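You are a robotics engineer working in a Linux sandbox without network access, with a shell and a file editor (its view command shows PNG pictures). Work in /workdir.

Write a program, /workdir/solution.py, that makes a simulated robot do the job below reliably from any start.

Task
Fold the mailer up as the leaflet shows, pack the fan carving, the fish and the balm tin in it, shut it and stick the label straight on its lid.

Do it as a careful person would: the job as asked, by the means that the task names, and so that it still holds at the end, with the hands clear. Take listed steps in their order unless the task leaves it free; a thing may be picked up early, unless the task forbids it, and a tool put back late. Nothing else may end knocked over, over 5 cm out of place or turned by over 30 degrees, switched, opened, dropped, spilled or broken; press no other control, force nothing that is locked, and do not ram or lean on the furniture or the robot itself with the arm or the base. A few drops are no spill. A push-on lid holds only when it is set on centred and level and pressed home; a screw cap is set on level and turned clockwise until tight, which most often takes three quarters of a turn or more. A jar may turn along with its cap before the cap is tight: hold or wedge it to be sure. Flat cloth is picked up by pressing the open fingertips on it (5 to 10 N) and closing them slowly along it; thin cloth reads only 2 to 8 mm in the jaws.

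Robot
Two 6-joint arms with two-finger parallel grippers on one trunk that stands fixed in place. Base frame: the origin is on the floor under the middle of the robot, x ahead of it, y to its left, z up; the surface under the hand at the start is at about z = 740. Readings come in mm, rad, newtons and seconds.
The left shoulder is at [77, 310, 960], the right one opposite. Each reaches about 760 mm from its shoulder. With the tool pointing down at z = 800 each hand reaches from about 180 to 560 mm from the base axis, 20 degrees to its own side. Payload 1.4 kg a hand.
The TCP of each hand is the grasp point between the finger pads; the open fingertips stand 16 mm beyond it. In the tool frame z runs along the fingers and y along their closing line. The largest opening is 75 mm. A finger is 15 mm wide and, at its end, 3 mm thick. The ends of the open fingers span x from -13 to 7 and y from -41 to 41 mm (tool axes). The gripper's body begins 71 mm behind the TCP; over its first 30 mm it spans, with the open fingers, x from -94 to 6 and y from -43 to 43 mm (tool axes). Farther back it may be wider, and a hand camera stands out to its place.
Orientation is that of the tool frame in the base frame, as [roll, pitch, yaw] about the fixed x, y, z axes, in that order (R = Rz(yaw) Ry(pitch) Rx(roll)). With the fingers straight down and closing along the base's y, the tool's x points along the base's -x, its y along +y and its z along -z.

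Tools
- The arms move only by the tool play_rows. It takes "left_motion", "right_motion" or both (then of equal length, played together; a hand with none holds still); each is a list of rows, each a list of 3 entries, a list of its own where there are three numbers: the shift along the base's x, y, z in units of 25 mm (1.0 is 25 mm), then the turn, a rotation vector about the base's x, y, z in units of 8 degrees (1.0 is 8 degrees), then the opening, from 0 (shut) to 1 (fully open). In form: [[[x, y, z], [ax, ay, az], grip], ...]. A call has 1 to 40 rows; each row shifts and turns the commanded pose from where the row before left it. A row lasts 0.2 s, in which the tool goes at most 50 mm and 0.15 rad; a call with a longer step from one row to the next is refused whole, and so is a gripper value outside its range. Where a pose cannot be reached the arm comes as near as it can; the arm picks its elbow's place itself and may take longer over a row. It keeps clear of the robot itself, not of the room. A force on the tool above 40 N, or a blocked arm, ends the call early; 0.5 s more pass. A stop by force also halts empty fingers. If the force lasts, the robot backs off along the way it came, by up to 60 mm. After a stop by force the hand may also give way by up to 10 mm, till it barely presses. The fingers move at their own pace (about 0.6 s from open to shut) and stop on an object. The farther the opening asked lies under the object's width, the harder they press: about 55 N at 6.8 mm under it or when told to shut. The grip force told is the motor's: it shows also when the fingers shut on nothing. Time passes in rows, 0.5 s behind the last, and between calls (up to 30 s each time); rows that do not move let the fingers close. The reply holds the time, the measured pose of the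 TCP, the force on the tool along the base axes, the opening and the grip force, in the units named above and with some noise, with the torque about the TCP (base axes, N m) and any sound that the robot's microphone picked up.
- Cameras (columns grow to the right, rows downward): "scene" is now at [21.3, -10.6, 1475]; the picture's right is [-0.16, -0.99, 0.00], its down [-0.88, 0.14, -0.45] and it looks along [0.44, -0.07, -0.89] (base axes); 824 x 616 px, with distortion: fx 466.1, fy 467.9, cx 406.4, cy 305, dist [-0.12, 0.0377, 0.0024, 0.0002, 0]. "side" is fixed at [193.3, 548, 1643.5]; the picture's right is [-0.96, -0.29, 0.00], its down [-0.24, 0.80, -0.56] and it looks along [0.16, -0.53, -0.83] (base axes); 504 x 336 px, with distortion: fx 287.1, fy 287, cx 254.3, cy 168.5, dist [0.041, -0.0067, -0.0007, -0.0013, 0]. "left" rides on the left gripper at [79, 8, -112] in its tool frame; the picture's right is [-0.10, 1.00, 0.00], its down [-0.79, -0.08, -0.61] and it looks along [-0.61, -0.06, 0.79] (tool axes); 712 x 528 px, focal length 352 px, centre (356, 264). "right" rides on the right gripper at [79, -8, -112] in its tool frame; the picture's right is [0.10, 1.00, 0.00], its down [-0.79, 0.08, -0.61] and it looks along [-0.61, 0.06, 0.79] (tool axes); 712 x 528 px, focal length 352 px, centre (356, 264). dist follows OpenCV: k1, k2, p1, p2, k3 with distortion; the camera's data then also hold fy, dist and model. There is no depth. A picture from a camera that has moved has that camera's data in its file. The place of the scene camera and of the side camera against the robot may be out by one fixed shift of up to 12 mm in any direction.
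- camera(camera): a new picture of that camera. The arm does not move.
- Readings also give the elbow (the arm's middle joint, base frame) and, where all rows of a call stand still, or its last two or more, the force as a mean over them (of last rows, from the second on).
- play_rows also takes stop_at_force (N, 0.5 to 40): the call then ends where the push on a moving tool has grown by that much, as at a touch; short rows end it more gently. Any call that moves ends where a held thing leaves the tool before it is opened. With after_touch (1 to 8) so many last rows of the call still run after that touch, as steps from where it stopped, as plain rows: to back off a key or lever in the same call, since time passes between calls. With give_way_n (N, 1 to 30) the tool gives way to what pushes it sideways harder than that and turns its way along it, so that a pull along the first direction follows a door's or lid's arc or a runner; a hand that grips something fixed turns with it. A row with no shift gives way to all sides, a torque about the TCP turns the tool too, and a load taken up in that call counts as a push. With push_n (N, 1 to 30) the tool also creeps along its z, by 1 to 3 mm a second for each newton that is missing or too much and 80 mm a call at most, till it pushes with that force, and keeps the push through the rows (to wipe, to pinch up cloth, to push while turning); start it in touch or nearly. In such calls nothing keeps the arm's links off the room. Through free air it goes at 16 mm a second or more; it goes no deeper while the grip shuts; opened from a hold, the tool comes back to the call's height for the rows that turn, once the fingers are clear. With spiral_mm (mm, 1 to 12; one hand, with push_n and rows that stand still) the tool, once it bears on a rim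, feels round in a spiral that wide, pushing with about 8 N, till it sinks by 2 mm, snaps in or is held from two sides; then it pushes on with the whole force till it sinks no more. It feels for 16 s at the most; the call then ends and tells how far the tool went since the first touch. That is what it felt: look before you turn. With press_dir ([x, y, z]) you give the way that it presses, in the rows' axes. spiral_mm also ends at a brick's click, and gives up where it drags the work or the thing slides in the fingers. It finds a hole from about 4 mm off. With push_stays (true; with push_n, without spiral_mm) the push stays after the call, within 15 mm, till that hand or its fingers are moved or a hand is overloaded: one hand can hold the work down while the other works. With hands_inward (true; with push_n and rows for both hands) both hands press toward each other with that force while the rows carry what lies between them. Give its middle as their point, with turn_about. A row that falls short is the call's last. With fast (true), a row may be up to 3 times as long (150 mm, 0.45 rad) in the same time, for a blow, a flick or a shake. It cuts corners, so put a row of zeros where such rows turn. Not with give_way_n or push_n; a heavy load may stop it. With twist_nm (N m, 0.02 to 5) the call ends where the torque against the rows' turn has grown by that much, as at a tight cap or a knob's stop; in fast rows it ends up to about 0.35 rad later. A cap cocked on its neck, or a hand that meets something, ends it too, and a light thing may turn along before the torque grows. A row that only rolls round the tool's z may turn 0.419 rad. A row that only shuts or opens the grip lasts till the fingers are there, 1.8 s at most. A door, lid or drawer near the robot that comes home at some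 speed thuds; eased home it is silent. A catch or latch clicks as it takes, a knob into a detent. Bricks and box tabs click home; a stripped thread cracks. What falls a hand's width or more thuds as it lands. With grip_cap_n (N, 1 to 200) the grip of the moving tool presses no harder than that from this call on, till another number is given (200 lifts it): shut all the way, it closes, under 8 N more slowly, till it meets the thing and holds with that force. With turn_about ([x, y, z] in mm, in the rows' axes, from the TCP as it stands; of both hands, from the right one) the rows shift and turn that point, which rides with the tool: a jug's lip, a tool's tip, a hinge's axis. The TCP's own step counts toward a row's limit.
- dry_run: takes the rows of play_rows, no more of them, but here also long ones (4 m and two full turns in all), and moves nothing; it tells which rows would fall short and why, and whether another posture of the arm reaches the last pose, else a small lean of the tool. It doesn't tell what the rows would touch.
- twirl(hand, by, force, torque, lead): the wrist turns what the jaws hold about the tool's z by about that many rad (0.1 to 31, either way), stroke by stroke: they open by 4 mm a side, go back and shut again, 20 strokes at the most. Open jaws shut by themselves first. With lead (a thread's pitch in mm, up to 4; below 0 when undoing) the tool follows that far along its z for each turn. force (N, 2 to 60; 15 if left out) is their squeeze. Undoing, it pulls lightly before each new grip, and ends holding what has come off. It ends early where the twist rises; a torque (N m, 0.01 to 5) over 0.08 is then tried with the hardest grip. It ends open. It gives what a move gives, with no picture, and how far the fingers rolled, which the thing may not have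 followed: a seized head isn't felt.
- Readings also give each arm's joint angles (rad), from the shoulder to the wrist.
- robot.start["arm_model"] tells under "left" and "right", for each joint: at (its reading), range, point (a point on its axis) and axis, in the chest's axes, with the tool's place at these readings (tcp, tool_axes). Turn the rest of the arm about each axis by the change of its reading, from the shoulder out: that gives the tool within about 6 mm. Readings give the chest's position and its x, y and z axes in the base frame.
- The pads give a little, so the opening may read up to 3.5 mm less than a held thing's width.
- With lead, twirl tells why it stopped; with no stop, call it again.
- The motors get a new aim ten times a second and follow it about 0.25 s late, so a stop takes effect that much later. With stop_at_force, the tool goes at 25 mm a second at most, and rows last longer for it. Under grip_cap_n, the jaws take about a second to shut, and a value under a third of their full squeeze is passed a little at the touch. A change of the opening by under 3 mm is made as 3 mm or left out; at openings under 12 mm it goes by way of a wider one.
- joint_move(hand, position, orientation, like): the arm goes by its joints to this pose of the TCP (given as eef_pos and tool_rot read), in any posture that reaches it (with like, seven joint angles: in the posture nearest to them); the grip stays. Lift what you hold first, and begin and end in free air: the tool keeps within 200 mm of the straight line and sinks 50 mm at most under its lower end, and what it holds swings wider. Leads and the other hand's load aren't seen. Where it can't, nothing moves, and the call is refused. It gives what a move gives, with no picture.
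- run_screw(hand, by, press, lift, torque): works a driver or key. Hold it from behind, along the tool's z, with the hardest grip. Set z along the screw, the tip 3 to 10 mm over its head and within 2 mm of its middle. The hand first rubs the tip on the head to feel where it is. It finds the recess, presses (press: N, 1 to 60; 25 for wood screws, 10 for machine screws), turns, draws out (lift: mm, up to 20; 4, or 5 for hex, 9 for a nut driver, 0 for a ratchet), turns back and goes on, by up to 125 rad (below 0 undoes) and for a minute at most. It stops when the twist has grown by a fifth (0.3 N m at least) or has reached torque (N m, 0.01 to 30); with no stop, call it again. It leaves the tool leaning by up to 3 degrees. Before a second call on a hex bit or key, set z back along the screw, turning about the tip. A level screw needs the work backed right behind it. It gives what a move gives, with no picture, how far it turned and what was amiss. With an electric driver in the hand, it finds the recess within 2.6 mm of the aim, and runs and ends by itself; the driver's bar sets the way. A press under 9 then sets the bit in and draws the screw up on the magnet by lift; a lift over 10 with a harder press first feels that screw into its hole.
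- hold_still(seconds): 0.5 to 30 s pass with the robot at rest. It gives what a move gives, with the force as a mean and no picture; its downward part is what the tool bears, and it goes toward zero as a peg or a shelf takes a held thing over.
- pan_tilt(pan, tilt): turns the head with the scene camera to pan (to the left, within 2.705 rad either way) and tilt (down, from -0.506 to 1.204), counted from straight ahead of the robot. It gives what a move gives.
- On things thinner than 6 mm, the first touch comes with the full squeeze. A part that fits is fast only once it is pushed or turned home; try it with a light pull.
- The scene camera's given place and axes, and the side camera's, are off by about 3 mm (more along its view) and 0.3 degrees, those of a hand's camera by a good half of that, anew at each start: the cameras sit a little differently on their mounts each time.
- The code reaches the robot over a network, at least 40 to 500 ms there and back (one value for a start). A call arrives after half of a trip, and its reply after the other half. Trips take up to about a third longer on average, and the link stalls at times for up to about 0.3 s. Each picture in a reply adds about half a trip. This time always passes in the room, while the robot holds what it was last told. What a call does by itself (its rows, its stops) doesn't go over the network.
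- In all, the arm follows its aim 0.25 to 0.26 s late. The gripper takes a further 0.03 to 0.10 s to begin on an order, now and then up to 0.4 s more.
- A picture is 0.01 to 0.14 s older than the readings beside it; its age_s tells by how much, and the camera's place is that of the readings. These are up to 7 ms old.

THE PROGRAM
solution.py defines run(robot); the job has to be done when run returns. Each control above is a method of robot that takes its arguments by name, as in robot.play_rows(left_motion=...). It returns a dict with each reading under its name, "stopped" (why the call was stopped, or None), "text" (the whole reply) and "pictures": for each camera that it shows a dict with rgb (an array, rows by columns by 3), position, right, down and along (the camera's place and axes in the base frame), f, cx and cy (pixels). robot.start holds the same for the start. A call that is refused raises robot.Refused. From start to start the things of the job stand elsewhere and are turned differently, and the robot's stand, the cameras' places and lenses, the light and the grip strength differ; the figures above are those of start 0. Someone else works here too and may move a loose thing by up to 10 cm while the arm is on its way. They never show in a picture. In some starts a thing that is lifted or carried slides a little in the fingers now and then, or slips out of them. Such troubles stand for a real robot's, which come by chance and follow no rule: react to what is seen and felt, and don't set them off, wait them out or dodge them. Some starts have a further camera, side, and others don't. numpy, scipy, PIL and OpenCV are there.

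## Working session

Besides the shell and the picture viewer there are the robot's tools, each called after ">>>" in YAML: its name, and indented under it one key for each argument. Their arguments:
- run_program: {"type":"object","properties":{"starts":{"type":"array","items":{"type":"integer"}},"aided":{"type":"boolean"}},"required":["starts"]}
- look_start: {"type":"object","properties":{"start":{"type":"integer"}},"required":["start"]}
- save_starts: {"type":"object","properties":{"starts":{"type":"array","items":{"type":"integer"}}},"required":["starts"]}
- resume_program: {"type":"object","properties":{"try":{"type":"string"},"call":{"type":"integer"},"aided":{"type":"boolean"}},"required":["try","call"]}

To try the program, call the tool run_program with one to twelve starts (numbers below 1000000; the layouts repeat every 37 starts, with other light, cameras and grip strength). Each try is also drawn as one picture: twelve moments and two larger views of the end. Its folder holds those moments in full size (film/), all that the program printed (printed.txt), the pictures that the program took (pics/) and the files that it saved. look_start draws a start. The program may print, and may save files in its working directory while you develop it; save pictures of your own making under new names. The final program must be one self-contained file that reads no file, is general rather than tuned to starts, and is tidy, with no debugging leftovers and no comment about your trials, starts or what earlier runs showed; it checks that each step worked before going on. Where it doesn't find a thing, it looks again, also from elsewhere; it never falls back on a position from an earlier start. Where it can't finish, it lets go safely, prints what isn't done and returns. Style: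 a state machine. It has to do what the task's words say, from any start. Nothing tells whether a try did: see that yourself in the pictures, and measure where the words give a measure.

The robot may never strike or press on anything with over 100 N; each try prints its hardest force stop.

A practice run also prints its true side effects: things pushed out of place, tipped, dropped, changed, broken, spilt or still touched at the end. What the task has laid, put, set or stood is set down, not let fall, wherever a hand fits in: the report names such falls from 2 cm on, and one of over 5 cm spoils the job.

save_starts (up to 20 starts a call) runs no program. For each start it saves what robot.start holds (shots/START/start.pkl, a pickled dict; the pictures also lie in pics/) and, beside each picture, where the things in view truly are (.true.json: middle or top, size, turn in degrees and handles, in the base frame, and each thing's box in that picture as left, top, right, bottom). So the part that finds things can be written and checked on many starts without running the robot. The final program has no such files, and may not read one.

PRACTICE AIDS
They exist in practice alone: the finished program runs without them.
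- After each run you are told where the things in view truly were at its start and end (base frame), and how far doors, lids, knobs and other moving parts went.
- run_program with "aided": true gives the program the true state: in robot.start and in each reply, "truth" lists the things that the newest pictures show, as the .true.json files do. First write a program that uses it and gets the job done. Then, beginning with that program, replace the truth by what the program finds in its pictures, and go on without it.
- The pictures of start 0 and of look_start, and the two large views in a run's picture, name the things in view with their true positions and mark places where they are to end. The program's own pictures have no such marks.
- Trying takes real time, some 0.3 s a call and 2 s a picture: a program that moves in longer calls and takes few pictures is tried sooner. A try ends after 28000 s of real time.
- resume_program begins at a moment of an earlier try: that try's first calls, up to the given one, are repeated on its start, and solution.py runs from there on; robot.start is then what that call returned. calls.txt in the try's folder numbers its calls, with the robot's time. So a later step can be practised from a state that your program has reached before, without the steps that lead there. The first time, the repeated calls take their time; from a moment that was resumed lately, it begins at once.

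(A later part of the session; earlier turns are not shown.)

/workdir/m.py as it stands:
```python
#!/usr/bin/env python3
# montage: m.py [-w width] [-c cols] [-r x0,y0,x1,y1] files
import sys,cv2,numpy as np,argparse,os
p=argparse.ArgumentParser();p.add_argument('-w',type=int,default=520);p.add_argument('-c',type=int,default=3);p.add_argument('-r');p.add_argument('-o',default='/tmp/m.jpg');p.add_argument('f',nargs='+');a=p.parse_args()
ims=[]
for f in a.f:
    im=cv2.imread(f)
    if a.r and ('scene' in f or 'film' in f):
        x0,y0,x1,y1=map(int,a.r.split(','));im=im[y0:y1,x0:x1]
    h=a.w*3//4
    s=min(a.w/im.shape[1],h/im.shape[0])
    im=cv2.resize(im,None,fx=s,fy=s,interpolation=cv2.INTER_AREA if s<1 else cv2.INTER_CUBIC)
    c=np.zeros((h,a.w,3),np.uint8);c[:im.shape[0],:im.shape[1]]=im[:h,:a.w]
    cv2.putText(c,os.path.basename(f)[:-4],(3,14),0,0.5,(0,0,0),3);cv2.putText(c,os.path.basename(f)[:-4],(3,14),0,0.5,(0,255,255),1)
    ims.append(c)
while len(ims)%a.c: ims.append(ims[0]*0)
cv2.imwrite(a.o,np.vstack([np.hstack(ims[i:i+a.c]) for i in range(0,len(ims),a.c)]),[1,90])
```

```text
truly, parts that move: mailer front wall turns from 90 (shut) to 0 (open) degrees: 0 at the start, 0 to 90 on the way, 89.8 at the end; mailer right outer wall turns from 90 (shut) to 0 (open) degrees: 0 at the start, 0 to 90.4 on the way, 89.6 at the end; mailer back wall turns from 90 (shut) to 0 (open) degrees: -0 at the start, -0 to 92.2 on the way, 89.5 at the end; mailer right front ear turns from 90 (shut) to 0 (open) degrees: -0 at the start, -0 to 172 on the way, 89.6 at the end; mailer left inner wall turns from 90 (shut) to 0 (open) degrees: 0 at the start, 0 to 137.6 on the way, 92.8 at the end; mailer left back ear turns from 90 (shut) to 0 (open) degrees: 0 at the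 start, 0 to 172 on the way, 89.6 at the end; mailer right back ear turns from 90 (shut) to 0 (open) degrees: 0 at the start, 0 to 172 on the way, 89.5 at the end; mailer right wall top turns from 90 (shut) to 0 (open) degrees: 0 at the start, -1.1 to 90.8 on the way, 89.7 at the end
Setback in pack: the fish is not between the fingers
Setback in pack: the fish is not between the fingers
Setback in pack: the fish is not between the fingers
Setback in pack: the fish is not between the fingers
Setback in pack: the fish is not between the fingers

start 5: the program ran to its end; ended at 1262 s after 898 calls; force stops 0; side effects: none; picture: runs/093_start5/film.png
truly, at the start (base frame, mm): mailer middle [320.0, -18.0, 741.0], turned -88.0 degrees; fan carving middle [500.0, 315.0, 757.0], turned -90.0 degrees; mailer inside top [324.0, -18.0, 743.0], turned -88.0 degrees; fish middle [420.0, 316.0, 757.0], turned -90.0 degrees; balm tin middle [340.0, 315.0, 757.0], turned -90.0 degrees; label middle [413.0, -333.0, 815.0], turned -88.0 degrees; mailer left inner wall middle [312.0, 196.0, 741.0], turned to 0.0 degrees (shut 90.0, open 0.0); mailer front wall middle [222.0, -21.0, 741.0], turned to 0.0 degrees (shut 90.0, open 0.0); mailer left wall top middle [314.0, 157.0, 741.0], turned to 0.0 degrees (shut 90.0, open 0.0); mailer left outer wall middle [315.0, 117.0, 741.0], turned to 0.0 degrees (shut 90.0, open 0.0); mailer right front ear middle [227.0, -144.0, 741.0], turned to -0.0 degrees (shut 90.0, open 0.0); order board middle [420.0, 315.0, 744.0], turned -90.0 degrees; mailer right outer wall middle [324.0, -153.0, 741.0], turned to 0.0 degrees (shut 90.0, open 0.0); mailer left back ear middle [412.0, 108.0, 741.0], turned to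 0.0 degrees (shut 90.0, open 0.0); mailer back wall middle [418.0, -15.0, 741.0], turned to -0.0 degrees (shut 90.0, open 0.0); mailer left front ear middle [219.0, 101.0, 741.0], turned to -0.0 degrees (shut 90.0, open 0.0)
truly, at the end (base frame, mm): mailer middle [364.0, 51.0, 741.0], turned -92.0 degrees; fan carving middle [377.0, -2.0, 751.0], turned -12.0 degrees; mailer inside top [368.0, 51.0, 743.0], turned -92.0 degrees; fish middle [374.0, 41.0, 751.0], turned 4.0 degrees; balm tin middle [369.0, 79.0, 751.0], turned -92.0 degrees; label middle [366.0, 33.0, 814.0], turned -92.0 degrees; yellow duster middle [258.0, 466.0, 758.0], its own corners [[168.0, 504.0, 741.0], [149.0, 459.0, 741.0], [348.0, 465.0, 741.0], [298.0, 535.0, 743.0]], 31% lying open; label feeder middle [451.0, -332.0, 777.0], turned -88.0 degrees; blue duster middle [483.0, 474.0, 755.0], its own corners [[460.0, 467.0, 746.0], [415.0, 442.0, 741.0], [594.0, 446.0, 741.0], [590.0, 570.0, 741.0]], 35% lying open; order board middle [420.0, 315.0, 744.0], turned -90.0 degrees; mailer left wall top middle [367.0, 146.0, 815.0], turned to 84.9 degrees (shut 90.0, open 0.0); mailer left front ear middle [333.0, 147.0, 777.0], turned to 89.6 degrees (shut 90.0, open 0.0); mailer left outer wall middle [367.0, 150.0, 778.0], turned to 89.6 degrees (shut 90.0, open 0.0); mailer left inner wall middle [367.0, 142.0, 779.0], turned to 94.5 degrees (shut 90.0, open 0.0); green t-shirt middle [608.0, -509.0, 784.0], its own corners (two of the hem, then the upper outer ends) [[600.0, -416.0, 743.0], [627.0, -520.0, 742.0], [479.0, -429.0, 752.0], [667.0, -441.0, 741.0]], the middle of its top edge [576.0, -620.0, 744.0], 12% lying open; mailer left lid wing middle [368.0, 134.0, 785.0], turned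 to 99.2 degrees (shut 90.0, open 0.0)
truly, parts that move: mailer left inner wall turns from 90 (shut) to 0 (open) degrees: 0 at the start, 0 to 138.4 on the way, 94.5 at the end; mailer front wall turns from 90 (shut) to 0 (open) degrees: 0 at the start, 0 to 90.6 on the way, 89.5 at the end; mailer left wall top turns from 90 (shut) to 0 (open) degrees: 0 at the start, 0 to 91.5 on the way, 84.9 at the end; mailer left outer wall turns from 90 (shut) to 0 (open) degrees: 0 at the start, 0 to 90.4 on the way, 89.6 at the end; mailer right front ear turns from 90 (shut) to 0 (open) degrees: -0 at the start, -0 to 172 on the way, 89.6 at the end; mailer right outer wall turns from 90 (shut) to 0 (open) degrees: 0 at the start, 0 to 90.4 on the way, 89.6 at the end; mailer left back ear turns from 90 (shut) to 0 (open) degrees: 0 at the start, 0 to 172 on the way, 89.6 at the end; mailer back wall turns from 90 (shut) to 0 (open) degrees: -0 at the start, -0 to 92.2 on the way, 90.7 at the end
The mailer is packed, shut and labelled.

start 11: the program ran to its end; ended at 1098 s after 922 calls; force stops 0; side effects: none; picture: runs/093_start11/film.png
truly, at the start (base frame, mm): mailer middle [323.0, -17.0, 741.0], turned -86.0 degrees; fan carving middle [498.0, 306.0, 757.0], turned -95.0 degrees; mailer inside top [327.0, -17.0, 743.0], turned -86.0 degrees; fish middle [419.0, 314.0, 757.0], turned -95.0 degrees; balm tin middle [339.0, 320.0, 757.0], turned -95.0 degrees; label middle [414.0, -325.0, 815.0], turned -92.0 degrees; mailer front wall middle [225.0, -24.0, 741.0], turned to 0.0 degrees (shut 90.0, open 0.0); mailer right front ear middle [235.0, -146.0, 741.0], turned to -0.0 degrees (shut 90.0, open 0.0); mailer right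 outer wall middle [332.0, -152.0, 741.0], turned to 0.0 degrees (shut 90.0, open 0.0); yellow duster middle [258.0, 466.0, 758.0], its own corners [[168.0, 504.0, 741.0], [149.0, 459.0, 741.0], [348.0, 465.0, 741.0], [298.0, 535.0, 743.0]], 31% lying open; mailer right wall top middle [335.0, -192.0, 741.0], turned to 0.0 degrees (shut 90.0, open 0.0); mailer back wall middle [421.0, -11.0, 741.0], turned to -0.0 degrees (shut 90.0, open 0.0); mailer left front ear middle [218.0, 98.0, 741.0], turned to -0.0 degrees (shut 90.0, open 0.0); mailer right back ear middle [428.0, -133.0, 741.0], turned to 0.0 degrees (shut 90.0, open 0.0); mailer left outer wall middle [314.0, 117.0, 741.0], turned to 0.0 degrees (shut 90.0, open 0.0); mailer right inner wall middle [338.0, -231.0, 741.0], turned to 0.0 degrees (shut 90.0, open 0.0)
truly, at the end (base frame, mm): mailer middle [354.0, 12.0, 741.0], turned -92.0 degrees; fan carving middle [362.0, -27.0, 751.0], turned -19.0 degrees; mailer inside top [358.0, 12.0, 743.0], turned -92.0 degrees; fish middle [361.0, 25.0, 751.0], turned -1.0 degrees; balm tin middle [359.0, 65.0, 751.0], turned -97.0 degrees; label middle [354.0, -8.0, 814.0], turned -90.0 degrees; yellow duster middle [258.0, 466.0, 758.0], its own corners [[168.0, 504.0, 741.0], [149.0, 459.0, 741.0], [348.0, 465.0, 741.0], [298.0, 535.0, 743.0]], 31% lying open; label feeder middle [452.0, -326.0, 777.0], turned -92.0 degrees; blue duster middle [483.0, 474.0, 755.0], its own corners [[460.0, 467.0, 746.0], [415.0, 442.0, 741.0], [594.0, 446.0, 741.0], [590.0, 570.0, 741.0]], 35% lying open; order board middle [419.0, 313.0, 744.0], turned -95.0 degrees; green t-shirt middle [608.0, -509.0, 784.0], its own corners (two of the hem, then the upper outer ends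) [[600.0, -416.0, 743.0], [627.0, -520.0, 742.0], [479.0, -429.0, 752.0], [667.0, -441.0, 741.0]], the middle of its top edge [576.0, -620.0, 744.0], 12% lying open; mailer left wall top middle [357.0, 107.0, 815.0], turned to 85.8 degrees (shut 90.0, open 0.0); mailer left front ear middle [323.0, 108.0, 777.0], turned to 89.6 degrees (shut 90.0, open 0.0); mailer left outer wall middle [357.0, 111.0, 778.0], turned to 89.6 degrees (shut 90.0, open 0.0); mailer left inner wall middle [357.0, 103.0, 779.0], turned to 93.6 degrees (shut 90.0, open 0.0); mailer left lid wing middle [359.0, 96.0, 785.0], turned to 96.9 degrees (shut 90.0, open 0.0)
truly, parts that move: mailer front wall turns from 90 (shut) to 0 (open) degrees: 0 at the start, 0 to 90.6 on the way, 89.4 at the end; mailer right front ear turns from 90 (shut) to 0 (open) degrees: -0 at the start, -0 to 172 on the way, 89.6 at the end; mailer right outer wall turns from 90 (shut) to 0 (open) degrees: 0 at the start, 0 to 90.4 on the way, 89.6 at the end; mailer right wall top turns from 90 (shut) to 0 (open) degrees: 0 at the start, -1.3 to 90.8 on the way, 89 at the end; mailer back wall turns from 90 (shut) to 0 (open) degrees: -0 at the start, -0 to 92.2 on the way, 90.7 at the end; mailer left front ear turns from 90 (shut) to 0 (open) degrees: -0 at the start, -0 to 172 on the way, 89.6 at the end; mailer right back ear turns from 90 (shut) to 0 (open) degrees: 0 at the start, 0 to 170.1 on the way, 89.6 at the end; mailer left outer wall turns from 90 (shut) to 0 (open) degrees: 0 at the start, 0 to 90.4 on the way, 89.6 at the end
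The mailer is packed, shut and labelled.

start 19: the program ran to its end; ended at 1179 s after 1060 calls; force stops 0; side effects: none; picture: runs/093_start19/film.png
truly, at the start (base frame, mm): mailer middle [247.0, 30.0, 741.0], turned -69.0 degrees; fan carving middle [523.0, 326.0, 757.0], turned -103.0 degrees; mailer inside top [251.0, 31.0, 743.0], turned -69.0 degrees; fish middle [446.0, 345.0, 757.0], turned -103.0 degrees; balm tin middle [367.0, 363.0, 757.0], turned -103.0 degrees; label middle [411.0, -269.0, 815.0], turned -77.0 degrees; mailer left lid wing middle [388.0, 206.0, 741.0], turned to 0.0 degrees (shut 90.0, open 0.0); mailer back wall middle [339.0, 65.0, 741.0], turned to -0.0 degrees (shut 90.0, open 0.0); mailer left back ear middle [294.0, 179.0, 741.0], turned to 0.0 degrees (shut 90.0, open 0.0); mailer right outer wall middle [295.0, -96.0, 741.0], turned to 0.0 degrees (shut 90.0, open 0.0); mailer front wall middle [155.0, -5.0, 741.0], turned to 0.0 degrees (shut 90.0, open 0.0); mailer right back ear middle [381.0, -50.0, 741.0], turned to 0.0 degrees (shut 90.0, open 0.0); order board middle [445.0, 344.0, 744.0], turned -103.0 degrees; mailer right front ear middle [200.0, -119.0, 741.0], turned to -0.0 degrees (shut 90.0, open 0.0); mailer right wall top middle [309.0, -134.0, 741.0], turned to 0.0 degrees (shut 90.0, open 0.0); mailer left outer wall middle [199.0, 156.0, 741.0], turned to 0.0 degrees (shut 90.0, open 0.0)
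truly, at the end (base frame, mm): mailer middle [366.0, 25.0, 741.0], turned -90.0 degrees; fan carving middle [375.0, -18.0, 751.0], turned -16.0 degrees; mailer inside top [370.0, 25.0, 743.0], turned -90.0 degrees; fish middle [366.0, 38.0, 751.0], turned -5.0 degrees; balm tin middle [367.0, 79.0, 751.0], turned -103.0 degrees; label middle [366.0, 6.0, 814.0], turned -90.0 degrees; yellow duster middle [258.0, 516.0, 758.0], its own corners [[168.0, 554.0, 741.0], [149.0, 509.0, 741.0], [348.0, 515.0, 741.0], [298.0, 585.0, 743.0]], 31% lying open; order board middle [445.0, 344.0, 744.0], turned -103.0 degrees; blue duster middle [484.0, 524.0, 755.0], its own corners [[460.0, 517.0, 746.0], [415.0, 492.0, 741.0], [594.0, 495.0, 741.0], [590.0, 620.0, 741.0]], 35% lying open; label feeder middle [448.0, -260.0, 777.0], turned -77.0 degrees; green t-shirt middle [608.0, -460.0, 784.0], its own corners (two of the hem, then the upper outer ends) [[600.0, -366.0, 743.0], [627.0, -470.0, 742.0], [479.0, -379.0, 752.0], [667.0, -391.0, 741.0]], the middle of its top edge [576.0, -570.0, 744.0], 12% lying open; mailer left wall top middle [366.0, 120.0, 815.0], turned to 85.8 degrees (shut 90.0, open 0.0); mailer left outer wall middle [366.0, 124.0, 778.0], turned to 89.6 degrees (shut 90.0, open 0.0); mailer left inner wall middle [366.0, 117.0, 779.0], turned to 93.6 degrees (shut 90.0, open 0.0); mailer left lid wing middle [368.0, 109.0, 785.0], turned to 96.7 degrees (shut 90.0, open 0.0); mailer left back ear middle [399.0, 120.0, 776.0], turned to 89.6 degrees (shut 90.0, open 0.0)
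truly, parts that move: mailer left lid wing turns from 90 (shut) to 0 (open) degrees: 0 at the start, 0 to 172 on the way, 96.7 at the end; mailer back wall turns from 90 (shut) to 0 (open) degrees: -0 at the start, -0 to 92.2 on the way, 90.7 at the end; mailer left back ear turns from 90 (shut) to 0 (open) degrees: 0 at the start, -0.1 to 172 on the way, 89.6 at the end; mailer right outer wall turns from 90 (shut) to 0 (open) degrees: 0 at the start, 0 to 90.4 on the way, 89.6 at the end; mailer front wall turns from 90 (shut) to 0 (open) degrees: 0 at the start, 0 to 90.1 on the way, 89.4 at the end; mailer right back ear turns from 90 (shut) to 0 (open) degrees: 0 at the start, 0 to 171.3 on the way, 89.6 at the end; mailer right front ear turns from 90 (shut) to 0 (open) degrees: -0 at the start, -0 to 172 on the way, 89.6 at the end; mailer right wall top turns from 90 (shut) to 0 (open) degrees: 0 at the start, -0.7 to 90.6 on the way, 88.9 at the end
The mailer is packed, shut and labelled.

start 130: the program ran to its end; ended at 1668 s after 1411 calls; force stops 0; side effects: none; picture: runs/093_start130/film.png
truly, at the start (base frame, mm): mailer middle [247.0, 30.0, 741.0], turned -69.0 degrees; fan carving middle [523.0, 326.0, 757.0], turned -103.0 degrees; mailer inside top [251.0, 31.0, 743.0], turned -69.0 degrees; fish middle [446.0, 345.0, 757.0], turned -103.0 degrees; balm tin middle [367.0, 363.0, 757.0], turned -103.0 degrees; label middle [411.0, -269.0, 815.0], turned -77.0 degrees; mailer back wall middle [339.0, 65.0, 741.0], turned to -0.0 degrees (shut 90.0, open 0.0); mailer right outer wall middle [295.0, -96.0, 741.0], turned to 0.0 degrees (shut 90.0, open 0.0); mailer front wall middle [155.0, -5.0, 741.0],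 turned to 0.0 degrees (shut 90.0, open 0.0); mailer right back ear middle [381.0, -50.0, 741.0], turned to 0.0 degrees (shut 90.0, open 0.0); mailer right front ear middle [200.0, -119.0, 741.0], turned to -0.0 degrees (shut 90.0, open 0.0); mailer right wall top middle [309.0, -134.0, 741.0], turned to 0.0 degrees (shut 90.0, open 0.0); mailer left outer wall middle [199.0, 156.0, 741.0], turned to 0.0 degrees (shut 90.0, open 0.0); mailer left back ear middle [294.0, 179.0, 741.0], turned to 0.0 degrees (shut 90.0, open 0.0); mailer lid middle [429.0, 99.0, 741.0], turned to -0.0 degrees (shut 90.0, open 0.0); mailer left front ear middle [113.0, 110.0, 741.0], turned to -0.0 degrees (shut 90.0, open 0.0)
truly, at the end (base frame, mm): mailer middle [377.0, 71.0, 741.0], turned -93.0 degrees; fan carving middle [383.0, 14.0, 751.0], turned -24.0 degrees; mailer inside top [381.0, 70.0, 743.0], turned -93.0 degrees; fish middle [381.0, 59.0, 751.0], turned -10.0 degrees; balm tin middle [385.0, 99.0, 751.0], turned -112.0 degrees; label middle [372.0, 51.0, 814.0], turned -93.0 degrees; yellow duster middle [258.0, 516.0, 758.0], its own corners [[168.0, 554.0, 741.0], [149.0, 509.0, 741.0], [348.0, 515.0, 741.0], [298.0, 585.0, 743.0]], 31% lying open; order board middle [445.0, 344.0, 744.0], turned -103.0 degrees; blue duster middle [484.0, 524.0, 755.0], its own corners [[460.0, 517.0, 746.0], [415.0, 492.0, 741.0], [594.0, 495.0, 741.0], [590.0, 620.0, 741.0]], 35% lying open; label feeder middle [448.0, -260.0, 777.0], turned -77.0 degrees; mailer left wall top middle [381.0, 166.0, 815.0], turned to 85.2 degrees (shut 90.0, open 0.0); mailer left front ear middle [347.0, 167.0, 777.0], turned to 89.6 degrees (shut 90.0, open 0.0); mailer left outer wall middle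 [381.0, 169.0, 778.0], turned to 89.6 degrees (shut 90.0, open 0.0); mailer left inner wall middle [381.0, 162.0, 779.0], turned to 94.2 degrees (shut 90.0, open 0.0); mailer left lid wing middle [382.0, 153.0, 785.0], turned to 98.6 degrees (shut 90.0, open 0.0); mailer left back ear middle [414.0, 164.0, 776.0], turned to 89.6 degrees (shut 90.0, open 0.0)
truly, parts that move: mailer back wall turns from 90 (shut) to 0 (open) degrees: -0 at the start, -0 to 92.2 on the way, 90.7 at the end; mailer right outer wall turns from 90 (shut) to 0 (open) degrees: 0 at the start, -0.2 to 90.4 on the way, 89.6 at the end; mailer front wall turns from 90 (shut) to 0 (open) degrees: 0 at the start, 0 to 90.3 on the way, 89.5 at the end; mailer right back ear turns from 90 (shut) to 0 (open) degrees: 0 at the start, 0 to 171.3 on the way, 89.6 at the end; mailer right front ear turns from 90 (shut) to 0 (open) degrees: -0 at the start, -0 to 172 on the way, 89.6 at the end; mailer right wall top turns from 90 (shut) to 0 (open) degrees: 0 at the start, -0.1 to 90.2 on the way, 87.2 at the end; mailer left outer wall turns from 90 (shut) to 0 (open) degrees: 0 at the start, -0.1 to 90.4 on the way, 89.6 at the end; mailer left back ear turns from 90 (shut) to 0 (open) degrees: 0 at the start, 0 to 172 on the way, 89.6 at the end
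Setback in raise_front: the front wall is not between the fingers
Setback in raise_front: the front wall is not between the fingers
Setback in raise_front: the front wall is not between the fingers
Setback in shut_lid: the lid does not stay shut
The mailer is packed, shut and labelled.

start 131: the program ran to its end; ended at 1133 s after 913 calls; force stops 0; side effects: none; picture: runs/093_start131/film.png
truly, at the start (base frame, mm): mailer middle [320.0, -172.0, 741.0], turned -90.0 degrees; fan carving middle [550.0, 165.0, 757.0], turned -90.0 degrees; mailer inside top [324.0, -172.0, 743.0], turned -90.0 degrees; fish middle [470.0, 166.0, 757.0], turned -90.0 degrees; balm tin middle [390.0, 165.0, 757.0], turned -90.0 degrees; label middle [463.0, -490.0, 815.0], turned -98.0 degrees; yellow duster middle [308.0, 316.0, 758.0], its own corners [[218.0, 354.0, 741.0], [199.0, 309.0, 741.0], [398.0, 315.0, 741.0], [348.0, 385.0, 743.0]], 31% lying open; mailer front wall middle [222.0, -172.0, 741.0], turned to 0.0 degrees (shut 90.0, open 0.0); mailer back wall middle [418.0, -171.0, 741.0], turned to -0.0 degrees (shut 90.0, open 0.0); mailer left front ear middle [223.0, -50.0, 741.0], turned to -0.0 degrees (shut 90.0, open 0.0); mailer left outer wall middle [319.0, -37.0, 741.0], turned to 0.0 degrees (shut 90.0, open 0.0); mailer right front ear middle [224.0, -295.0, 741.0], turned to -0.0 degrees (shut 90.0, open 0.0); mailer right outer wall middle [321.0, -307.0, 741.0], turned to 0.0 degrees (shut 90.0, open 0.0); mailer left wall top middle [319.0, 3.0, 741.0], turned to 0.0 degrees (shut 90.0, open 0.0); mailer left back ear middle [416.0, -49.0, 741.0], turned to 0.0 degrees (shut 90.0, open 0.0); mailer right wall top middle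 [321.0, -347.0, 741.0], turned to 0.0 degrees (shut 90.0, open 0.0)
truly, at the end (base frame, mm): mailer middle [358.0, -26.0, 741.0], turned -91.0 degrees; fan carving middle [365.0, -68.0, 751.0], turned -18.0 degrees; mailer inside top [362.0, -26.0, 743.0], turned -91.0 degrees; fish middle [364.0, -13.0, 751.0], turned -2.0 degrees; balm tin middle [362.0, 27.0, 751.0], turned -93.0 degrees; label middle [318.0, -7.0, 814.0], turned -92.0 degrees; yellow duster middle [308.0, 316.0, 758.0], its own corners [[218.0, 354.0, 741.0], [199.0, 309.0, 741.0], [398.0, 315.0, 741.0], [348.0, 385.0, 743.0]], 31% lying open; label feeder middle [501.0, -495.0, 777.0], turned -98.0 degrees; blue duster middle [534.0, 324.0, 755.0], its own corners [[510.0, 317.0, 746.0], [465.0, 292.0, 741.0], [644.0, 295.0, 741.0], [640.0, 420.0, 741.0]], 35% lying open; order board middle [470.0, 165.0, 744.0], turned -90.0 degrees; mailer left wall top middle [360.0, 69.0, 815.0], turned to 84.9 degrees (shut 90.0, open 0.0); mailer left front ear middle [326.0, 70.0, 777.0], turned to 89.6 degrees (shut 90.0, open 0.0); mailer left outer wall middle [360.0, 72.0, 778.0], turned to 89.6 degrees (shut 90.0, open 0.0); mailer left inner wall middle [360.0, 65.0, 779.0], turned to 94.6 degrees (shut 90.0, open 0.0); green t-shirt middle [658.0, -660.0, 784.0], its own corners (two of the hem, then the upper outer ends) [[650.0, -566.0, 743.0], [677.0, -670.0, 742.0], [529.0, -579.0, 752.0], [717.0, -591.0, 741.0]], the middle of its top edge [626.0, -770.0, 744.0], 12% lying open; mailer left back ear middle [393.0, 68.0, 776.0], turned to 89.6 degrees (shut 90.0, open 0.0)
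truly, parts that move: mailer front wall turns from 90 (shut) to 0 (open) degrees: 0 at the start, 0 to 90.4 on the way, 89.4 at the end; mailer back wall turns from 90 (shut) to 0 (open) degrees: -0 at the start, -0 to 92.2 on the way, 90.7 at the end; mailer left front ear turns from 90 (shut) to 0 (open) degrees: -0 at the start, -0 to 171.2 on the way, 89.6 at the end; mailer left outer wall turns from 90 (shut) to 0 (open) degrees: 0 at the start, 0 to 90.4 on the way, 89.6 at the end; mailer right front ear turns from 90 (shut) to 0 (open) degrees: -0 at the start, -0 to 172 on the way, 89.6 at the end; mailer right outer wall turns from 90 (shut) to 0 (open) degrees: 0 at the start, 0 to 90.4 on the way, 89.6 at the end; mailer left wall top turns from 90 (shut) to 0 (open) degrees: 0 at the start, 0 to 90.5 on the way, 84.9 at the end; mailer left back ear turns from 90 (shut) to 0 (open) degrees: 0 at the start, 0 to 171.1 on the way, 89.6 at the end
Setback in stick_label: the label is not in the fingers
Setback in fetch_label: the label is not in sight
Setback in fetch_label: the label is not in sight
Setback in fetch_label: the label is not in sight
Setback in fetch_label: the label is not in sight

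start 132: the program ran to its end; ended at 1101 s after 962 calls; force stops 0; side effects: none; picture: runs/093_start132/film.png
truly, at the start (base frame, mm): mailer middle [262.0, -21.0, 741.0], turned -114.0 degrees; fan carving middle [500.0, 315.0, 757.0], turned -90.0 degrees; mailer inside top [266.0, -23.0, 743.0], turned -114.0 degrees; fish middle [420.0, 316.0, 757.0], turned -90.0 degrees; balm tin middle [340.0, 315.0, 757.0], turned -90.0 degrees; label middle [410.0, -343.0, 815.0], turned -93.0 degrees; mailer back wall middle [352.0, -61.0, 741.0], turned to -0.0 degrees (shut 90.0, open 0.0); mailer front wall middle [173.0, 19.0, 741.0], turned to 0.0 degrees (shut 90.0, open 0.0); mailer right outer wall middle [207.0, -144.0, 741.0], turned to 0.0 degrees (shut 90.0, open 0.0); mailer right back ear middle [300.0, -173.0, 741.0], turned to 0.0 degrees (shut 90.0, open 0.0); mailer left outer wall middle [317.0, 102.0, 741.0], turned to 0.0 degrees (shut 90.0, open 0.0); mailer right front ear middle [124.0, -94.0, 741.0], turned to -0.0 degrees (shut 90.0, open 0.0); mailer left back ear middle [400.0, 51.0, 741.0], turned to 0.0 degrees (shut 90.0, open 0.0); mailer right wall top middle [191.0, -181.0, 741.0], turned to 0.0 degrees (shut 90.0, open 0.0); mailer left front ear middle [224.0, 130.0, 741.0], turned to -0.0 degrees (shut 90.0, open 0.0); mailer left inner wall middle [349.0, 174.0, 741.0], turned to 0.0 degrees (shut 90.0, open 0.0)
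truly, at the end (base frame, mm): mailer middle [365.0, 57.0, 741.0], turned -87.0 degrees; fan carving middle [376.0, 32.0, 751.0], turned -11.0 degrees; mailer inside top [369.0, 58.0, 743.0], turned -87.0 degrees; fish middle [365.0, 76.0, 751.0], turned 5.0 degrees; balm tin middle [364.0, 116.0, 751.0], turned -91.0 degrees; label middle [367.0, 36.0, 814.0], turned -87.0 degrees; yellow duster middle [258.0, 466.0, 758.0], its own corners [[168.0, 504.0, 741.0], [149.0, 459.0, 741.0], [348.0, 465.0, 741.0], [298.0, 535.0, 743.0]], 31% lying open; label feeder middle [448.0, -345.0, 777.0], turned -93.0 degrees; order board middle [420.0, 315.0, 744.0], turned -90.0 degrees; blue duster middle [483.0, 474.0, 755.0], its own corners [[460.0, 467.0, 746.0], [415.0, 442.0, 741.0], [594.0, 446.0, 741.0], [590.0, 570.0, 741.0]], 35% lying open; mailer left wall top middle [359.0, 152.0, 815.0], turned to 85.4 degrees (shut 90.0, open 0.0); mailer left front ear middle [325.0, 150.0, 777.0], turned to 89.6 degrees (shut 90.0, open 0.0); mailer left outer wall middle [359.0, 156.0, 778.0], turned to 89.6 degrees (shut 90.0, open 0.0); mailer left inner wall middle [360.0, 149.0, 779.0], turned to 94.0 degrees (shut 90.0, open 0.0); mailer left lid wing middle [362.0, 143.0, 785.0], turned to 92.5 degrees (shut 90.0, open 0.0); mailer left back ear middle [393.0, 154.0, 776.0], turned to 89.6 degrees (shut 90.0, open 0.0)
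truly, parts that move: mailer back wall turns from 90 (shut) to 0 (open) degrees: -0 at the start, -0 to 92.2 on the way, 90.7 at the end; mailer front wall turns from 90 (shut) to 0 (open) degrees: 0 at the start, 0 to 91.1 on the way, 89.5 at the end; mailer right outer wall turns from 90 (shut) to 0 (open) degrees: 0 at the start, 0 to 90.4 on the way, 89.6 at the end; mailer right back ear turns from 90 (shut) to 0 (open) degrees: 0 at the start, 0 to 171.1 on the way, 89.6 at the end; mailer left outer wall turns from 90 (shut) to 0 (open) degrees: 0 at the start, -0.1 to 90.4 on the way, 89.6 at the end; mailer right front ear turns from 90 (shut) to 0 (open) degrees: -0 at the start, -0 to 172 on the way, 89.6 at the end; mailer left back ear turns from 90 (shut) to 0 (open) degrees: 0 at the start, 0 to 171.5 on the way, 89.6 at the end; mailer right wall top turns from 90 (shut) to 0 (open) degrees: 0 at the start, 0 to 90.6 on the way, 87.4 at the end
Setback in shut_lid: the lid does not stay shut
The mailer is packed, shut and labelled.

start 133: the program ran to its end; ended at 1067 s after 772 calls; force stops 0; side effects: none; picture: runs/093_start133/film.png
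truly, at the start (base frame, mm): mailer middle [362.0, 27.0, 741.0], turned -96.0 degrees; fan carving middle [614.0, 365.0, 757.0], turned -91.0 degrees; mailer inside top [366.0, 27.0, 743.0], turned -96.0 degrees; fish middle [534.0, 368.0, 757.0], turned -91.0 degrees; balm tin middle [454.0, 369.0, 757.0], turned -91.0 degrees; label middle [513.0, -291.0, 815.0], turned -97.0 degrees; yellow duster middle [358.0, 516.0, 758.0], its own corners [[267.0, 554.0, 741.0], [249.0, 509.0, 741.0], [448.0, 515.0, 741.0], [398.0, 585.0, 743.0]], 31% lying open; mailer right inner wall middle [341.0, -186.0, 741.0], turned to 0.0 degrees (shut 90.0, open 0.0); label feeder middle [551.0, -296.0, 777.0], turned -97.0 degrees; mailer right wall top middle [345.0, -147.0, 741.0], turned to 0.0 degrees (shut 90.0, open 0.0); mailer right outer wall middle [349.0, -107.0, 741.0], turned to 0.0 degrees (shut 90.0, open 0.0); mailer right front ear middle [254.0, -85.0, 741.0], turned to -0.0 degrees (shut 90.0, open 0.0); mailer right back ear middle [446.0, -104.0, 741.0], turned to 0.0 degrees (shut 90.0, open 0.0); mailer left inner wall middle [384.0, 240.0, 741.0], turned to 0.0 degrees (shut 90.0, open 0.0); mailer right lid wing middle [544.0, -106.0, 741.0], turned to 0.0 degrees (shut 90.0, open 0.0); order board middle [534.0, 367.0, 744.0], turned -91.0 degrees
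truly, at the end (base frame, mm): mailer middle [340.0, 46.0, 741.0], turned -90.0 degrees; fan carving middle [347.0, 13.0, 751.0], turned -21.0 degrees; mailer inside top [344.0, 46.0, 743.0], turned -90.0 degrees; fish middle [492.0, 360.0, 757.0], turned -82.0 degrees; balm tin middle [452.0, 370.0, 757.0], turned -84.0 degrees; label middle [513.0, -291.0, 815.0], turned -97.0 degrees; order board middle [534.0, 367.0, 744.0], turned -91.0 degrees; blue duster middle [583.0, 524.0, 755.0], its own corners [[560.0, 517.0, 746.0], [515.0, 492.0, 741.0], [694.0, 496.0, 741.0], [690.0, 620.0, 741.0]], 35% lying open; yellow duster middle [358.0, 516.0, 758.0], its own corners [[267.0, 554.0, 741.0], [249.0, 509.0, 741.0], [448.0, 515.0, 741.0], [398.0, 585.0, 743.0]], 31% lying open; mailer left lid wing middle [403.0, 161.0, 875.0], turned to 0.0 degrees (shut 90.0, open 0.0); mailer left back ear middle [373.0, 142.0, 777.0], turned to 89.6 degrees (shut 90.0, open 0.0); mailer left wall top middle [339.0, 142.0, 815.0], turned to 88.1 degrees (shut 90.0, open 0.0); mailer left outer wall middle [339.0, 145.0, 778.0], turned to 89.6 degrees (shut 90.0, open 0.0); mailer left inner wall middle [339.0, 138.0, 779.0], turned to 91.3 degrees (shut 90.0, open 0.0); mailer left front ear middle [305.0, 141.0, 777.0], turned to 89.6 degrees (shut 90.0, open 0.0); mailer back wall middle [402.0, 47.0, 778.0], turned to 89.4 degrees (shut 90.0, open 0.0)
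truly, parts that move: mailer right inner wall turns from 90 (shut) to 0 (open) degrees: 0 at the start, 0 to 139.8 on the way, 90 at the end; mailer right wall top turns from 90 (shut) to 0 (open) degrees: 0 at the start, 0 to 90.6 on the way, 89.4 at the end; mailer right outer wall turns from 90 (shut) to 0 (open) degrees: 0 at the start, 0 to 90.4 on the way, 89.6 at the end; mailer right front ear turns from 90 (shut) to 0 (open) degrees: -0 at the start, -0 to 172 on the way, 89.6 at the end; mailer right back ear turns from 90 (shut) to 0 (open) degrees: 0 at the start, 0 to 172 on the way, 89.5 at the end; mailer left inner wall turns from 90 (shut) to 0 (open) degrees: 0 at the start, -0.1 to 140.6 on the way, 91.3 at the end; mailer right lid wing turns from 90 (shut) to 0 (open) degrees: 0 at the start, 0 to 0.1 on the way, 0 at the end; mailer left wall top turns from 90 (shut) to 0 (open) degrees: 0 at the start, -1.1 to 91.1 on the way, 88.1 at the end
Setback in pack: the fish is not between the fingers
Setback in pack: the fish is not between the fingers
Setback in pack: the fish is not between the fingers
Setback in pack: the fish is not between the fingers
Setback in pack: the fish is not between the fingers

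start 134: the program ran to its end; ended at 1058 s after 866 calls; force stops 0; side effects: none; picture: runs/093_start134/film.png
truly, at the start (base frame, mm): mailer middle [305.0, -23.0, 741.0], turned -93.0 degrees; fan carving middle [521.0, 282.0, 757.0], turned -100.0 degrees; mailer inside top [309.0, -23.0, 743.0], turned -93.0 degrees; fish middle [442.0, 296.0, 757.0], turned -100.0 degrees; balm tin middle [363.0, 309.0, 757.0], turned -100.0 degrees; label middle [410.0, -311.0, 815.0], turned -89.0 degrees; yellow duster middle [258.0, 466.0, 758.0], its own corners [[168.0, 504.0, 741.0], [149.0, 459.0, 741.0], [348.0, 465.0, 741.0], [298.0, 535.0, 743.0]], 31% lying open; mailer right outer wall middle [298.0, -158.0, 741.0], turned to 0.0 degrees (shut 90.0, open 0.0); mailer back wall middle [403.0, -28.0, 741.0], turned to -0.0 degrees (shut 90.0, open 0.0); mailer right back ear middle [395.0, -150.0, 741.0], turned to 0.0 degrees (shut 90.0, open 0.0); mailer front wall middle [207.0, -18.0, 741.0], turned to 0.0 degrees (shut 90.0, open 0.0); mailer right wall top middle [296.0, -197.0, 741.0], turned to 0.0 degrees (shut 90.0, open 0.0); mailer right front ear middle [202.0, -140.0, 741.0], turned to -0.0 degrees (shut 90.0, open 0.0); mailer right inner wall middle [294.0, -237.0, 741.0], turned to 0.0 degrees (shut 90.0, open 0.0); mailer left outer wall middle [312.0, 112.0, 741.0], turned to 0.0 degrees (shut 90.0, open 0.0); mailer lid middle [499.0, -33.0, 741.0], turned to -0.0 degrees (shut 90.0, open 0.0)
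truly, at the end (base frame, mm): mailer middle [368.0, 42.0, 741.0], turned -92.0 degrees; fan carving middle [376.0, 0.0, 751.0], turned -19.0 degrees; mailer inside top [372.0, 42.0, 743.0], turned -92.0 degrees; fish middle [371.0, 55.0, 751.0], turned -6.0 degrees; balm tin middle [372.0, 94.0, 751.0], turned -103.0 degrees; label middle [368.0, 21.0, 815.0], turned -92.0 degrees; yellow duster middle [258.0, 466.0, 758.0], its own corners [[168.0, 504.0, 741.0], [149.0, 459.0, 741.0], [348.0, 465.0, 741.0], [298.0, 535.0, 743.0]], 31% lying open; label feeder middle [448.0, -310.0, 777.0], turned -89.0 degrees; blue duster middle [483.0, 474.0, 755.0], its own corners [[460.0, 467.0, 746.0], [415.0, 442.0, 741.0], [594.0, 446.0, 741.0], [590.0, 570.0, 741.0]], 35% lying open; order board middle [442.0, 295.0, 744.0], turned -100.0 degrees; mailer left wall top middle [371.0, 137.0, 815.0], turned to 85.0 degrees (shut 90.0, open 0.0); mailer left front ear middle [336.0, 138.0, 777.0], turned to 89.6 degrees (shut 90.0, open 0.0); green t-shirt middle [608.0, -509.0, 784.0], its own corners (two of the hem, then the upper outer ends) [[600.0, -416.0, 743.0], [627.0, -520.0, 742.0], [479.0, -429.0, 752.0], [667.0, -441.0, 741.0]], the middle of its top edge [576.0, -620.0, 744.0], 12% lying open; mailer left outer wall middle [371.0, 141.0, 778.0], turned to 89.6 degrees (shut 90.0, open 0.0); mailer left inner wall middle [370.0, 134.0, 779.0], turned to 94.4 degrees (shut 90.0, open 0.0); mailer left lid wing middle [372.0, 125.0, 785.0], turned to 98.1 degrees (shut 90.0, open 0.0)
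truly, parts that move: mailer right outer wall turns from 90 (shut) to 0 (open) degrees: 0 at the start, 0 to 90.4 on the way, 89.6 at the end; mailer back wall turns from 90 (shut) to 0 (open) degrees: -0 at the start, -0 to 92.2 on the way, 90.7 at the end; mailer right back ear turns from 90 (shut) to 0 (open) degrees: 0 at the start, 0 to 172 on the way, 89.6 at the end; mailer front wall turns from 90 (shut) to 0 (open) degrees: 0 at the start, 0 to 89.8 on the way, 89.5 at the end; mailer right wall top turns from 90 (shut) to 0 (open) degrees: 0 at the start, -0.4 to 90.7 on the way, 88.8 at the end; mailer right front ear turns from 90 (shut) to 0 (open) degrees: -0 at the start, -0 to 172 on the way, 89.6 at the end; mailer right inner wall turns from 90 (shut) to 0 (open) degrees: 0 at the start, 0 to 140.4 on the way, 90.7 at the end; mailer left outer wall turns from 90 (shut) to 0 (open) degrees: 0 at the start, 0 to 90.4 on the way, 89.6 at the end
The mailer is packed, shut and labelled.

start 135: the program ran to its end; ended at 947 s after 905 calls; force stops 0; side effects: none; picture: runs/093_start135/film.png
truly, at the start (base frame, mm): mailer middle [291.0, -20.0, 741.0], turned -90.0 degrees; fan carving middle [500.0, 315.0, 757.0], turned -90.0 degrees; mailer inside top [295.0, -20.0, 743.0], turned -90.0 degrees; fish middle [420.0, 316.0, 757.0], turned -90.0 degrees; balm tin middle [340.0, 315.0, 757.0], turned -90.0 degrees; label middle [412.0, -336.0, 815.0], turned -88.0 degrees; mailer front wall middle [193.0, -19.0, 741.0], turned to 0.0 degrees (shut 90.0, open 0.0); mailer back wall middle [389.0, -20.0, 741.0], turned to -0.0 degrees (shut 90.0, open 0.0); mailer right outer wall middle [290.0, -155.0, 741.0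], turned to 0.0 degrees (shut 90.0, open 0.0); mailer right front ear middle [193.0, -141.0, 741.0], turned to -0.0 degrees (shut 90.0, open 0.0); mailer left inner wall middle [292.0, 195.0, 741.0], turned to 0.0 degrees (shut 90.0, open 0.0); mailer left outer wall middle [292.0, 115.0, 741.0], turned to 0.0 degrees (shut 90.0, open 0.0); order board middle [420.0, 315.0, 744.0], turned -90.0 degrees; mailer left front ear middle [195.0, 104.0, 741.0], turned to -0.0 degrees (shut 90.0, open 0.0); mailer right back ear middle [387.0, -143.0, 741.0], turned to 0.0 degrees (shut 90.0, open 0.0); mailer right wall top middle [289.0, -194.0, 741.0], turned to 0.0 degrees (shut 90.0, open 0.0)
truly, at the end (base frame, mm): mailer middle [351.0, 47.0, 741.0], turned -93.0 degrees; fan carving middle [359.0, 5.0, 751.0], turned -20.0 degrees; mailer inside top [355.0, 47.0, 743.0], turned -93.0 degrees; fish middle [356.0, 62.0, 751.0], turned -3.0 degrees; balm tin middle [354.0, 101.0, 751.0], turned -93.0 degrees; label middle [349.0, 27.0, 814.0], turned -92.0 degrees; yellow duster middle [258.0, 466.0, 758.0], its own corners [[168.0, 504.0, 741.0], [149.0, 459.0, 741.0], [348.0, 465.0, 741.0], [298.0, 535.0, 743.0]], 31% lying open; label feeder middle [450.0, -335.0, 777.0], turned -88.0 degrees; blue duster middle [484.0, 474.0, 755.0], its own corners [[460.0, 467.0, 746.0], [415.0, 442.0, 741.0], [594.0, 445.0, 741.0], [590.0, 570.0, 741.0]], 35% lying open; order board middle [420.0, 315.0, 744.0], turned -90.0 degrees; mailer left wall top middle [356.0, 142.0, 815.0], turned to 84.8 degrees (shut 90.0, open 0.0); mailer left front ear middle [322.0, 144.0, 777.0], turned to 89.6 degrees (shut 90.0, open 0.0); mailer left outer wall middle [356.0, 145.0, 778.0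], turned to 89.6 degrees (shut 90.0, open 0.0); mailer left inner wall middle [356.0, 138.0, 779.0], turned to 94.6 degrees (shut 90.0, open 0.0); mailer left lid wing middle [357.0, 131.0, 785.0], turned to 95.5 degrees (shut 90.0, open 0.0); green t-shirt middle [608.0, -510.0, 784.0], its own corners (two of the hem, then the upper outer ends) [[600.0, -416.0, 743.0], [627.0, -520.0, 742.0], [479.0, -429.0, 752.0], [667.0, -441.0, 741.0]], the middle of its top edge [576.0, -620.0, 744.0], 12% lying open
truly, parts that move: mailer front wall turns from 90 (shut) to 0 (open) degrees: 0 at the start, 0 to 90.4 on the way, 89.4 at the end; mailer back wall turns from 90 (shut) to 0 (open) degrees: -0 at the start, -0 to 92.2 on the way, 90.7 at the end; mailer right outer wall turns from 90 (shut) to 0 (open) degrees: 0 at the start, 0 to 90.4 on the way, 89.6 at the end; mailer right front ear turns from 90 (shut) to 0 (open) degrees: -0 at the start, -0 to 172 on the way, 89.6 at the end; mailer left inner wall turns from 90 (shut) to 0 (open) degrees: 0 at the start, 0 to 137.4 on the way, 94.6 at the end; mailer left outer wall turns from 90 (shut) to 0 (open) degrees: 0 at the start, 0 to 90.4 on the way, 89.6 at the end; mailer left front ear turns from 90 (shut) to 0 (open) degrees: -0 at the start, -0 to 172 on the way, 89.6 at the end; mailer right back ear turns from 90 (shut) to 0 (open) degrees: 0 at the start, 0 to 172 on the way, 89.6 at the end
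The mailer is packed, shut and labelled.
```

```bash
cd /workdir; for s in 125 133; do echo == $s; grep -m1 -B12 "fish is not" runs/093_start$s/out.txt | grep -v NEAR | sed -E 's/ \| .*//; s/ t[0-9]+ / /' | cut -c1-110;  grep -E "SEE fish" runs/093_start$s/out.txt | head -8 | cut -c1-80; done; echo; for d in runs/093_*; do echo -n "${d#runs/093_} "; grep "SEE fish" $d/out.txt | sed -n '2,3p' | sed -E 's/.*err//' | tr '\n' ' '; grep "THING fish" $d/out.txt | cut -c14-40; done
```

```text
== 125
678 SEE fish 0.87 at 421 315 -6 err [-1.9  7.1  0.5] 
680 hover* l at [-10.2  26.5  79.8] miss [-0.2  1.5 -0.2] F [ 5.1  1.  -1.3] p-4 gap 59.9
681 SEE fish 0.89 at 419 317 -6 err [-3.9  9.1  0.5] 
681 SEE fish 0.90 at 419 318 -6 err [-4.  10.6  0.5] 
683 straddle l at [  0.9 -20.5  39.9] miss [ 0.9  2.  -1.1] F [0.2 0.8 1.3] p-3 gap 59.9
684 SEE fish 0.87 at 420 315 -6 err [-2.9  7.6  0.5] 
686 touch_down l at [  0.  -21.3  20.1] miss [0.  1.2 0.1] F [2.7 2.4 6.7] p-3 gap 59.9
688 touch_down l at [ -0.6 -22.1  17.8] miss [-0.6  0.4  5.9] F [ 3.2  4.7 21.1] p-3 gap 59.9
690 pick l at [ -0.6 -23.5  21.4] miss [-0.6 -1.   2.1] F [ 0.7  0.9 -0.6] p-3 gap 0.0
692 pick l at [ -1.4 -24.4  62.7] miss [-1.4 -1.9 -0.1] F [ 0.1  0.2 -3.1] p-3 gap 0.0
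!! Setback in pack: the fish is not between the fingers
620 SEE fish 0.72 at 451 317 -4 err [-0.2  1.4  0. ] 
675 SEE fish 0.88 at 448 327 -3 err [-3.2 10.9  1. ] 
675 SEE fish 0.88 at 448 326 -3 err [-3.2 10.4  1. ] 
678 SEE fish 0.87 at 421 315 -6 err [-1.9  7.1  0.5] 
681 SEE fish 0.89 at 419 317 -6 err [-3.9  9.1  0.5] 
681 SEE fish 0.90 at 419 318 -6 err [-4.  10.6  0.5] 
684 SEE fish 0.87 at 420 315 -6 err [-2.9  7.6  0.5] 
703 SEE fish 0.73 at 419 308 -6 err [-0.4  1.3  0. ] 
== 133
648 SEE fish 0.66 at 513 367 15 err [-2.9 -0.9  0. ] 
648 SEE fish 0.73 at 515 378 14 err [ 1.6  9.6 -0.5] 
650 hover* l at [-11.7  24.9  78.6] miss [-1.7 -0.1 -1.4] F [ 7.4  2.4 -0.5] p8 gap 60.2
651 SEE fish 0.73 at 512 379 15 err [-0.9 11.1  0. ] 
651 SEE fish 0.73 at 512 381 15 err [-0.9 13.1  0. ] 
653 straddle l at [ -2.7 -23.3  40.9] miss [-2.7 -0.8 -0.1] F [-5.7 -1.6  1.9] p8 gap 60.2
654 SEE fish 0.63 at 512 379 14 err [-0.9 11.6 -1. ] 
656 touch_down l at [ -1.4 -23.3  21.4] miss [-1.4 -0.8  1.4] F [-0.8 -0.9  2.2] p9 gap 60.2
658 touch_down l at [ -1.  -25.8  14.7] miss [-1.  -3.3  4.1] F [0.3 0.1 6.4] p9 gap 60.2
660 pick l at [ -2.9 -26.2  17.7] miss [-2.9 -3.7  1.5] F [ 4.1  1.9 -0.6] p9 gap 0.0
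662 pick l at [ -2.2 -25.4  59.3] miss [-2.2 -2.9 -0.4] F [ 0.8  0.3 -2.3] p9 gap 0.0
!! Setback in pack: the fish is not between the fingers
593 SEE fish 0.65 at 548 375 -2 err [ 0.7  2.1 -1.5] 
648 SEE fish 0.66 at 513 367 15 err [-2.9 -0.9  0. ] 
648 SEE fish 0.73 at 515 378 14 err [ 1.6  9.6 -0.5] 
651 SEE fish 0.73 at 512 379 15 err [-0.9 11.1  0. ] 
651 SEE fish 0.73 at 512 381 15 err [-0.9 13.1  0. ] 
654 SEE fish 0.63 at 512 379 14 err [-0.9 11.6 -1. ] 
673 SEE fish 0.64 at 515 372 14 err [-0.4  3.3 -1. ] 
677 SEE fish 0.66 at 515 366 14 err [-1.5 -2.2 -0.5] 

start1  [-0.2  7.6 -0.5]   [-0.1 13.6 -0.5]   [6.2 9.6] yaw 89.8 tilt 0 
start11  [-5.2  7.5 -0.5]   [-5.1 12.   0.5]   [ 5.7 14.2] yaw 90.3 tilt 
start125  [-3.2 10.9  1. ]   [-3.2 10.4  1. ]  start130  [-6.6  5.1 -0.5]   [-7.  10.1  0. ]   [ 1.3 14.1] yaw 84.1 tilt 
start131  [-0.8  7.5  1. ]   [-0.9 10.5  1. ]   [ 5.4 13.4] yaw 87.9 tilt 
start132  [-5.   1.1 -0.5]   [-5.   2.6  0. ]   [-2.2 12.7] yaw 86.9 tilt 
start133  [-2.9 -0.9  0. ]   [ 1.6  9.6 -0.5]  start134  [-3.5  6.   0.5]   [-3.1 11.   0.5]   [ 2.1 15.1] yaw 85.8 tilt 
start135  [-5.7  6.7  0. ]   [-5.7  9.7  0. ]   [ 2.9 15. ] yaw 88.9 tilt 
start19  [-3.2  2.3  0. ]   [-3.7  6.8  0. ]   [-1.7 13.8] yaw 85.1 tilt 
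start32  [-4.6 15.5  0. ]   [-4.6 15.5  0. ]   [ 4.6 11. ] yaw 88.6 tilt 
start5  [0.6 5.3 0. ]   [0.6 6.8 0. ]   [ 3.1 14.1] yaw 89.6 tilt 
```

```bash
cd /workdir && grep -m1 -B16 "label is not" runs/093_start131/out.txt | grep -v NEAR | sed -E 's/ \| .*//; s/ t[0-9]+ / /' | cut -c1-110; n=$(grep -A2 "stick_label\*" runs/093_start131/out.txt | grep SEE | cut -d' ' -f1); fs=""; for k in $n; do fs="$fs runs/093_start131/c${k}_scene.png"; done; k=$(grep -B1 -m1 "stick_label\*" runs/093_start131/out.txt | grep LOC | cut -d' ' -f1); ./m.py -w 600 -c 3 -r 300,120,740,450 runs/093_start131/c${k}_scene.png $fs
```

```text
820 SEE label 0.72 at 478 -493 -6 err [4.3 4.5 1.5]  h 75.0
820 SEE label 0.79 at 470 -495 -7 err [-3.6  1.3  1. ]  h 79.5
822 take_label r at [-68.6  -0.8  58.1] miss [-2.6 -0.8 -2.9] F [-0.7 -0.2 -1. ] p61 gap 32.2
824 take_label r at [-33.2   1.9  60.6] miss [-0.2  1.9 -0.4] F [-1.8  0.1  3. ] p62 gap 32.2
826 take_label r at [-27.8   1.   80.7] miss [ 0.2  1.  -0.3] F [-1.2 -0.2 -3.9] p62 gap 14.2
828 take_label r at [-26.    0.7  82.5] miss [-2.   0.7 -4.5] F [-1.5  0.1  0.1] p61 gap 0.2
830 take_label r at [-18.    1.7 171.8] miss [1.  1.7 1.8] F [ 1.1 -2.1 -3. ] p62 gap 0.2
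== saved 830 -> stick_label t1037
831 LOC 362 -35 -1 moved [0.  0.2] err [ 0.7 -0.6 -0.2] [42] 
833 stick_label* r at [-15.5  -0.1 163.6] miss [-0.5 -0.1 -1.4] F [ 0.  -4.7  0.5] p60 gap 0.2
834 SEE label 0.18 at 373 -55 -2 err [-0.7 -0.8 -1.3]  h 0
836 stick_label* r at [-15.5  -0.3 162.9] miss [-0.5 -0.3 -2.1] F [ 0.1 -5.1  0. ] p59 gap 0.2
837 SEE label 0.18 at 357 -11 -1 err [-2.  -0.9  1.2]  h 0
!! Setback in stick_label: the label is not in the fingers
```

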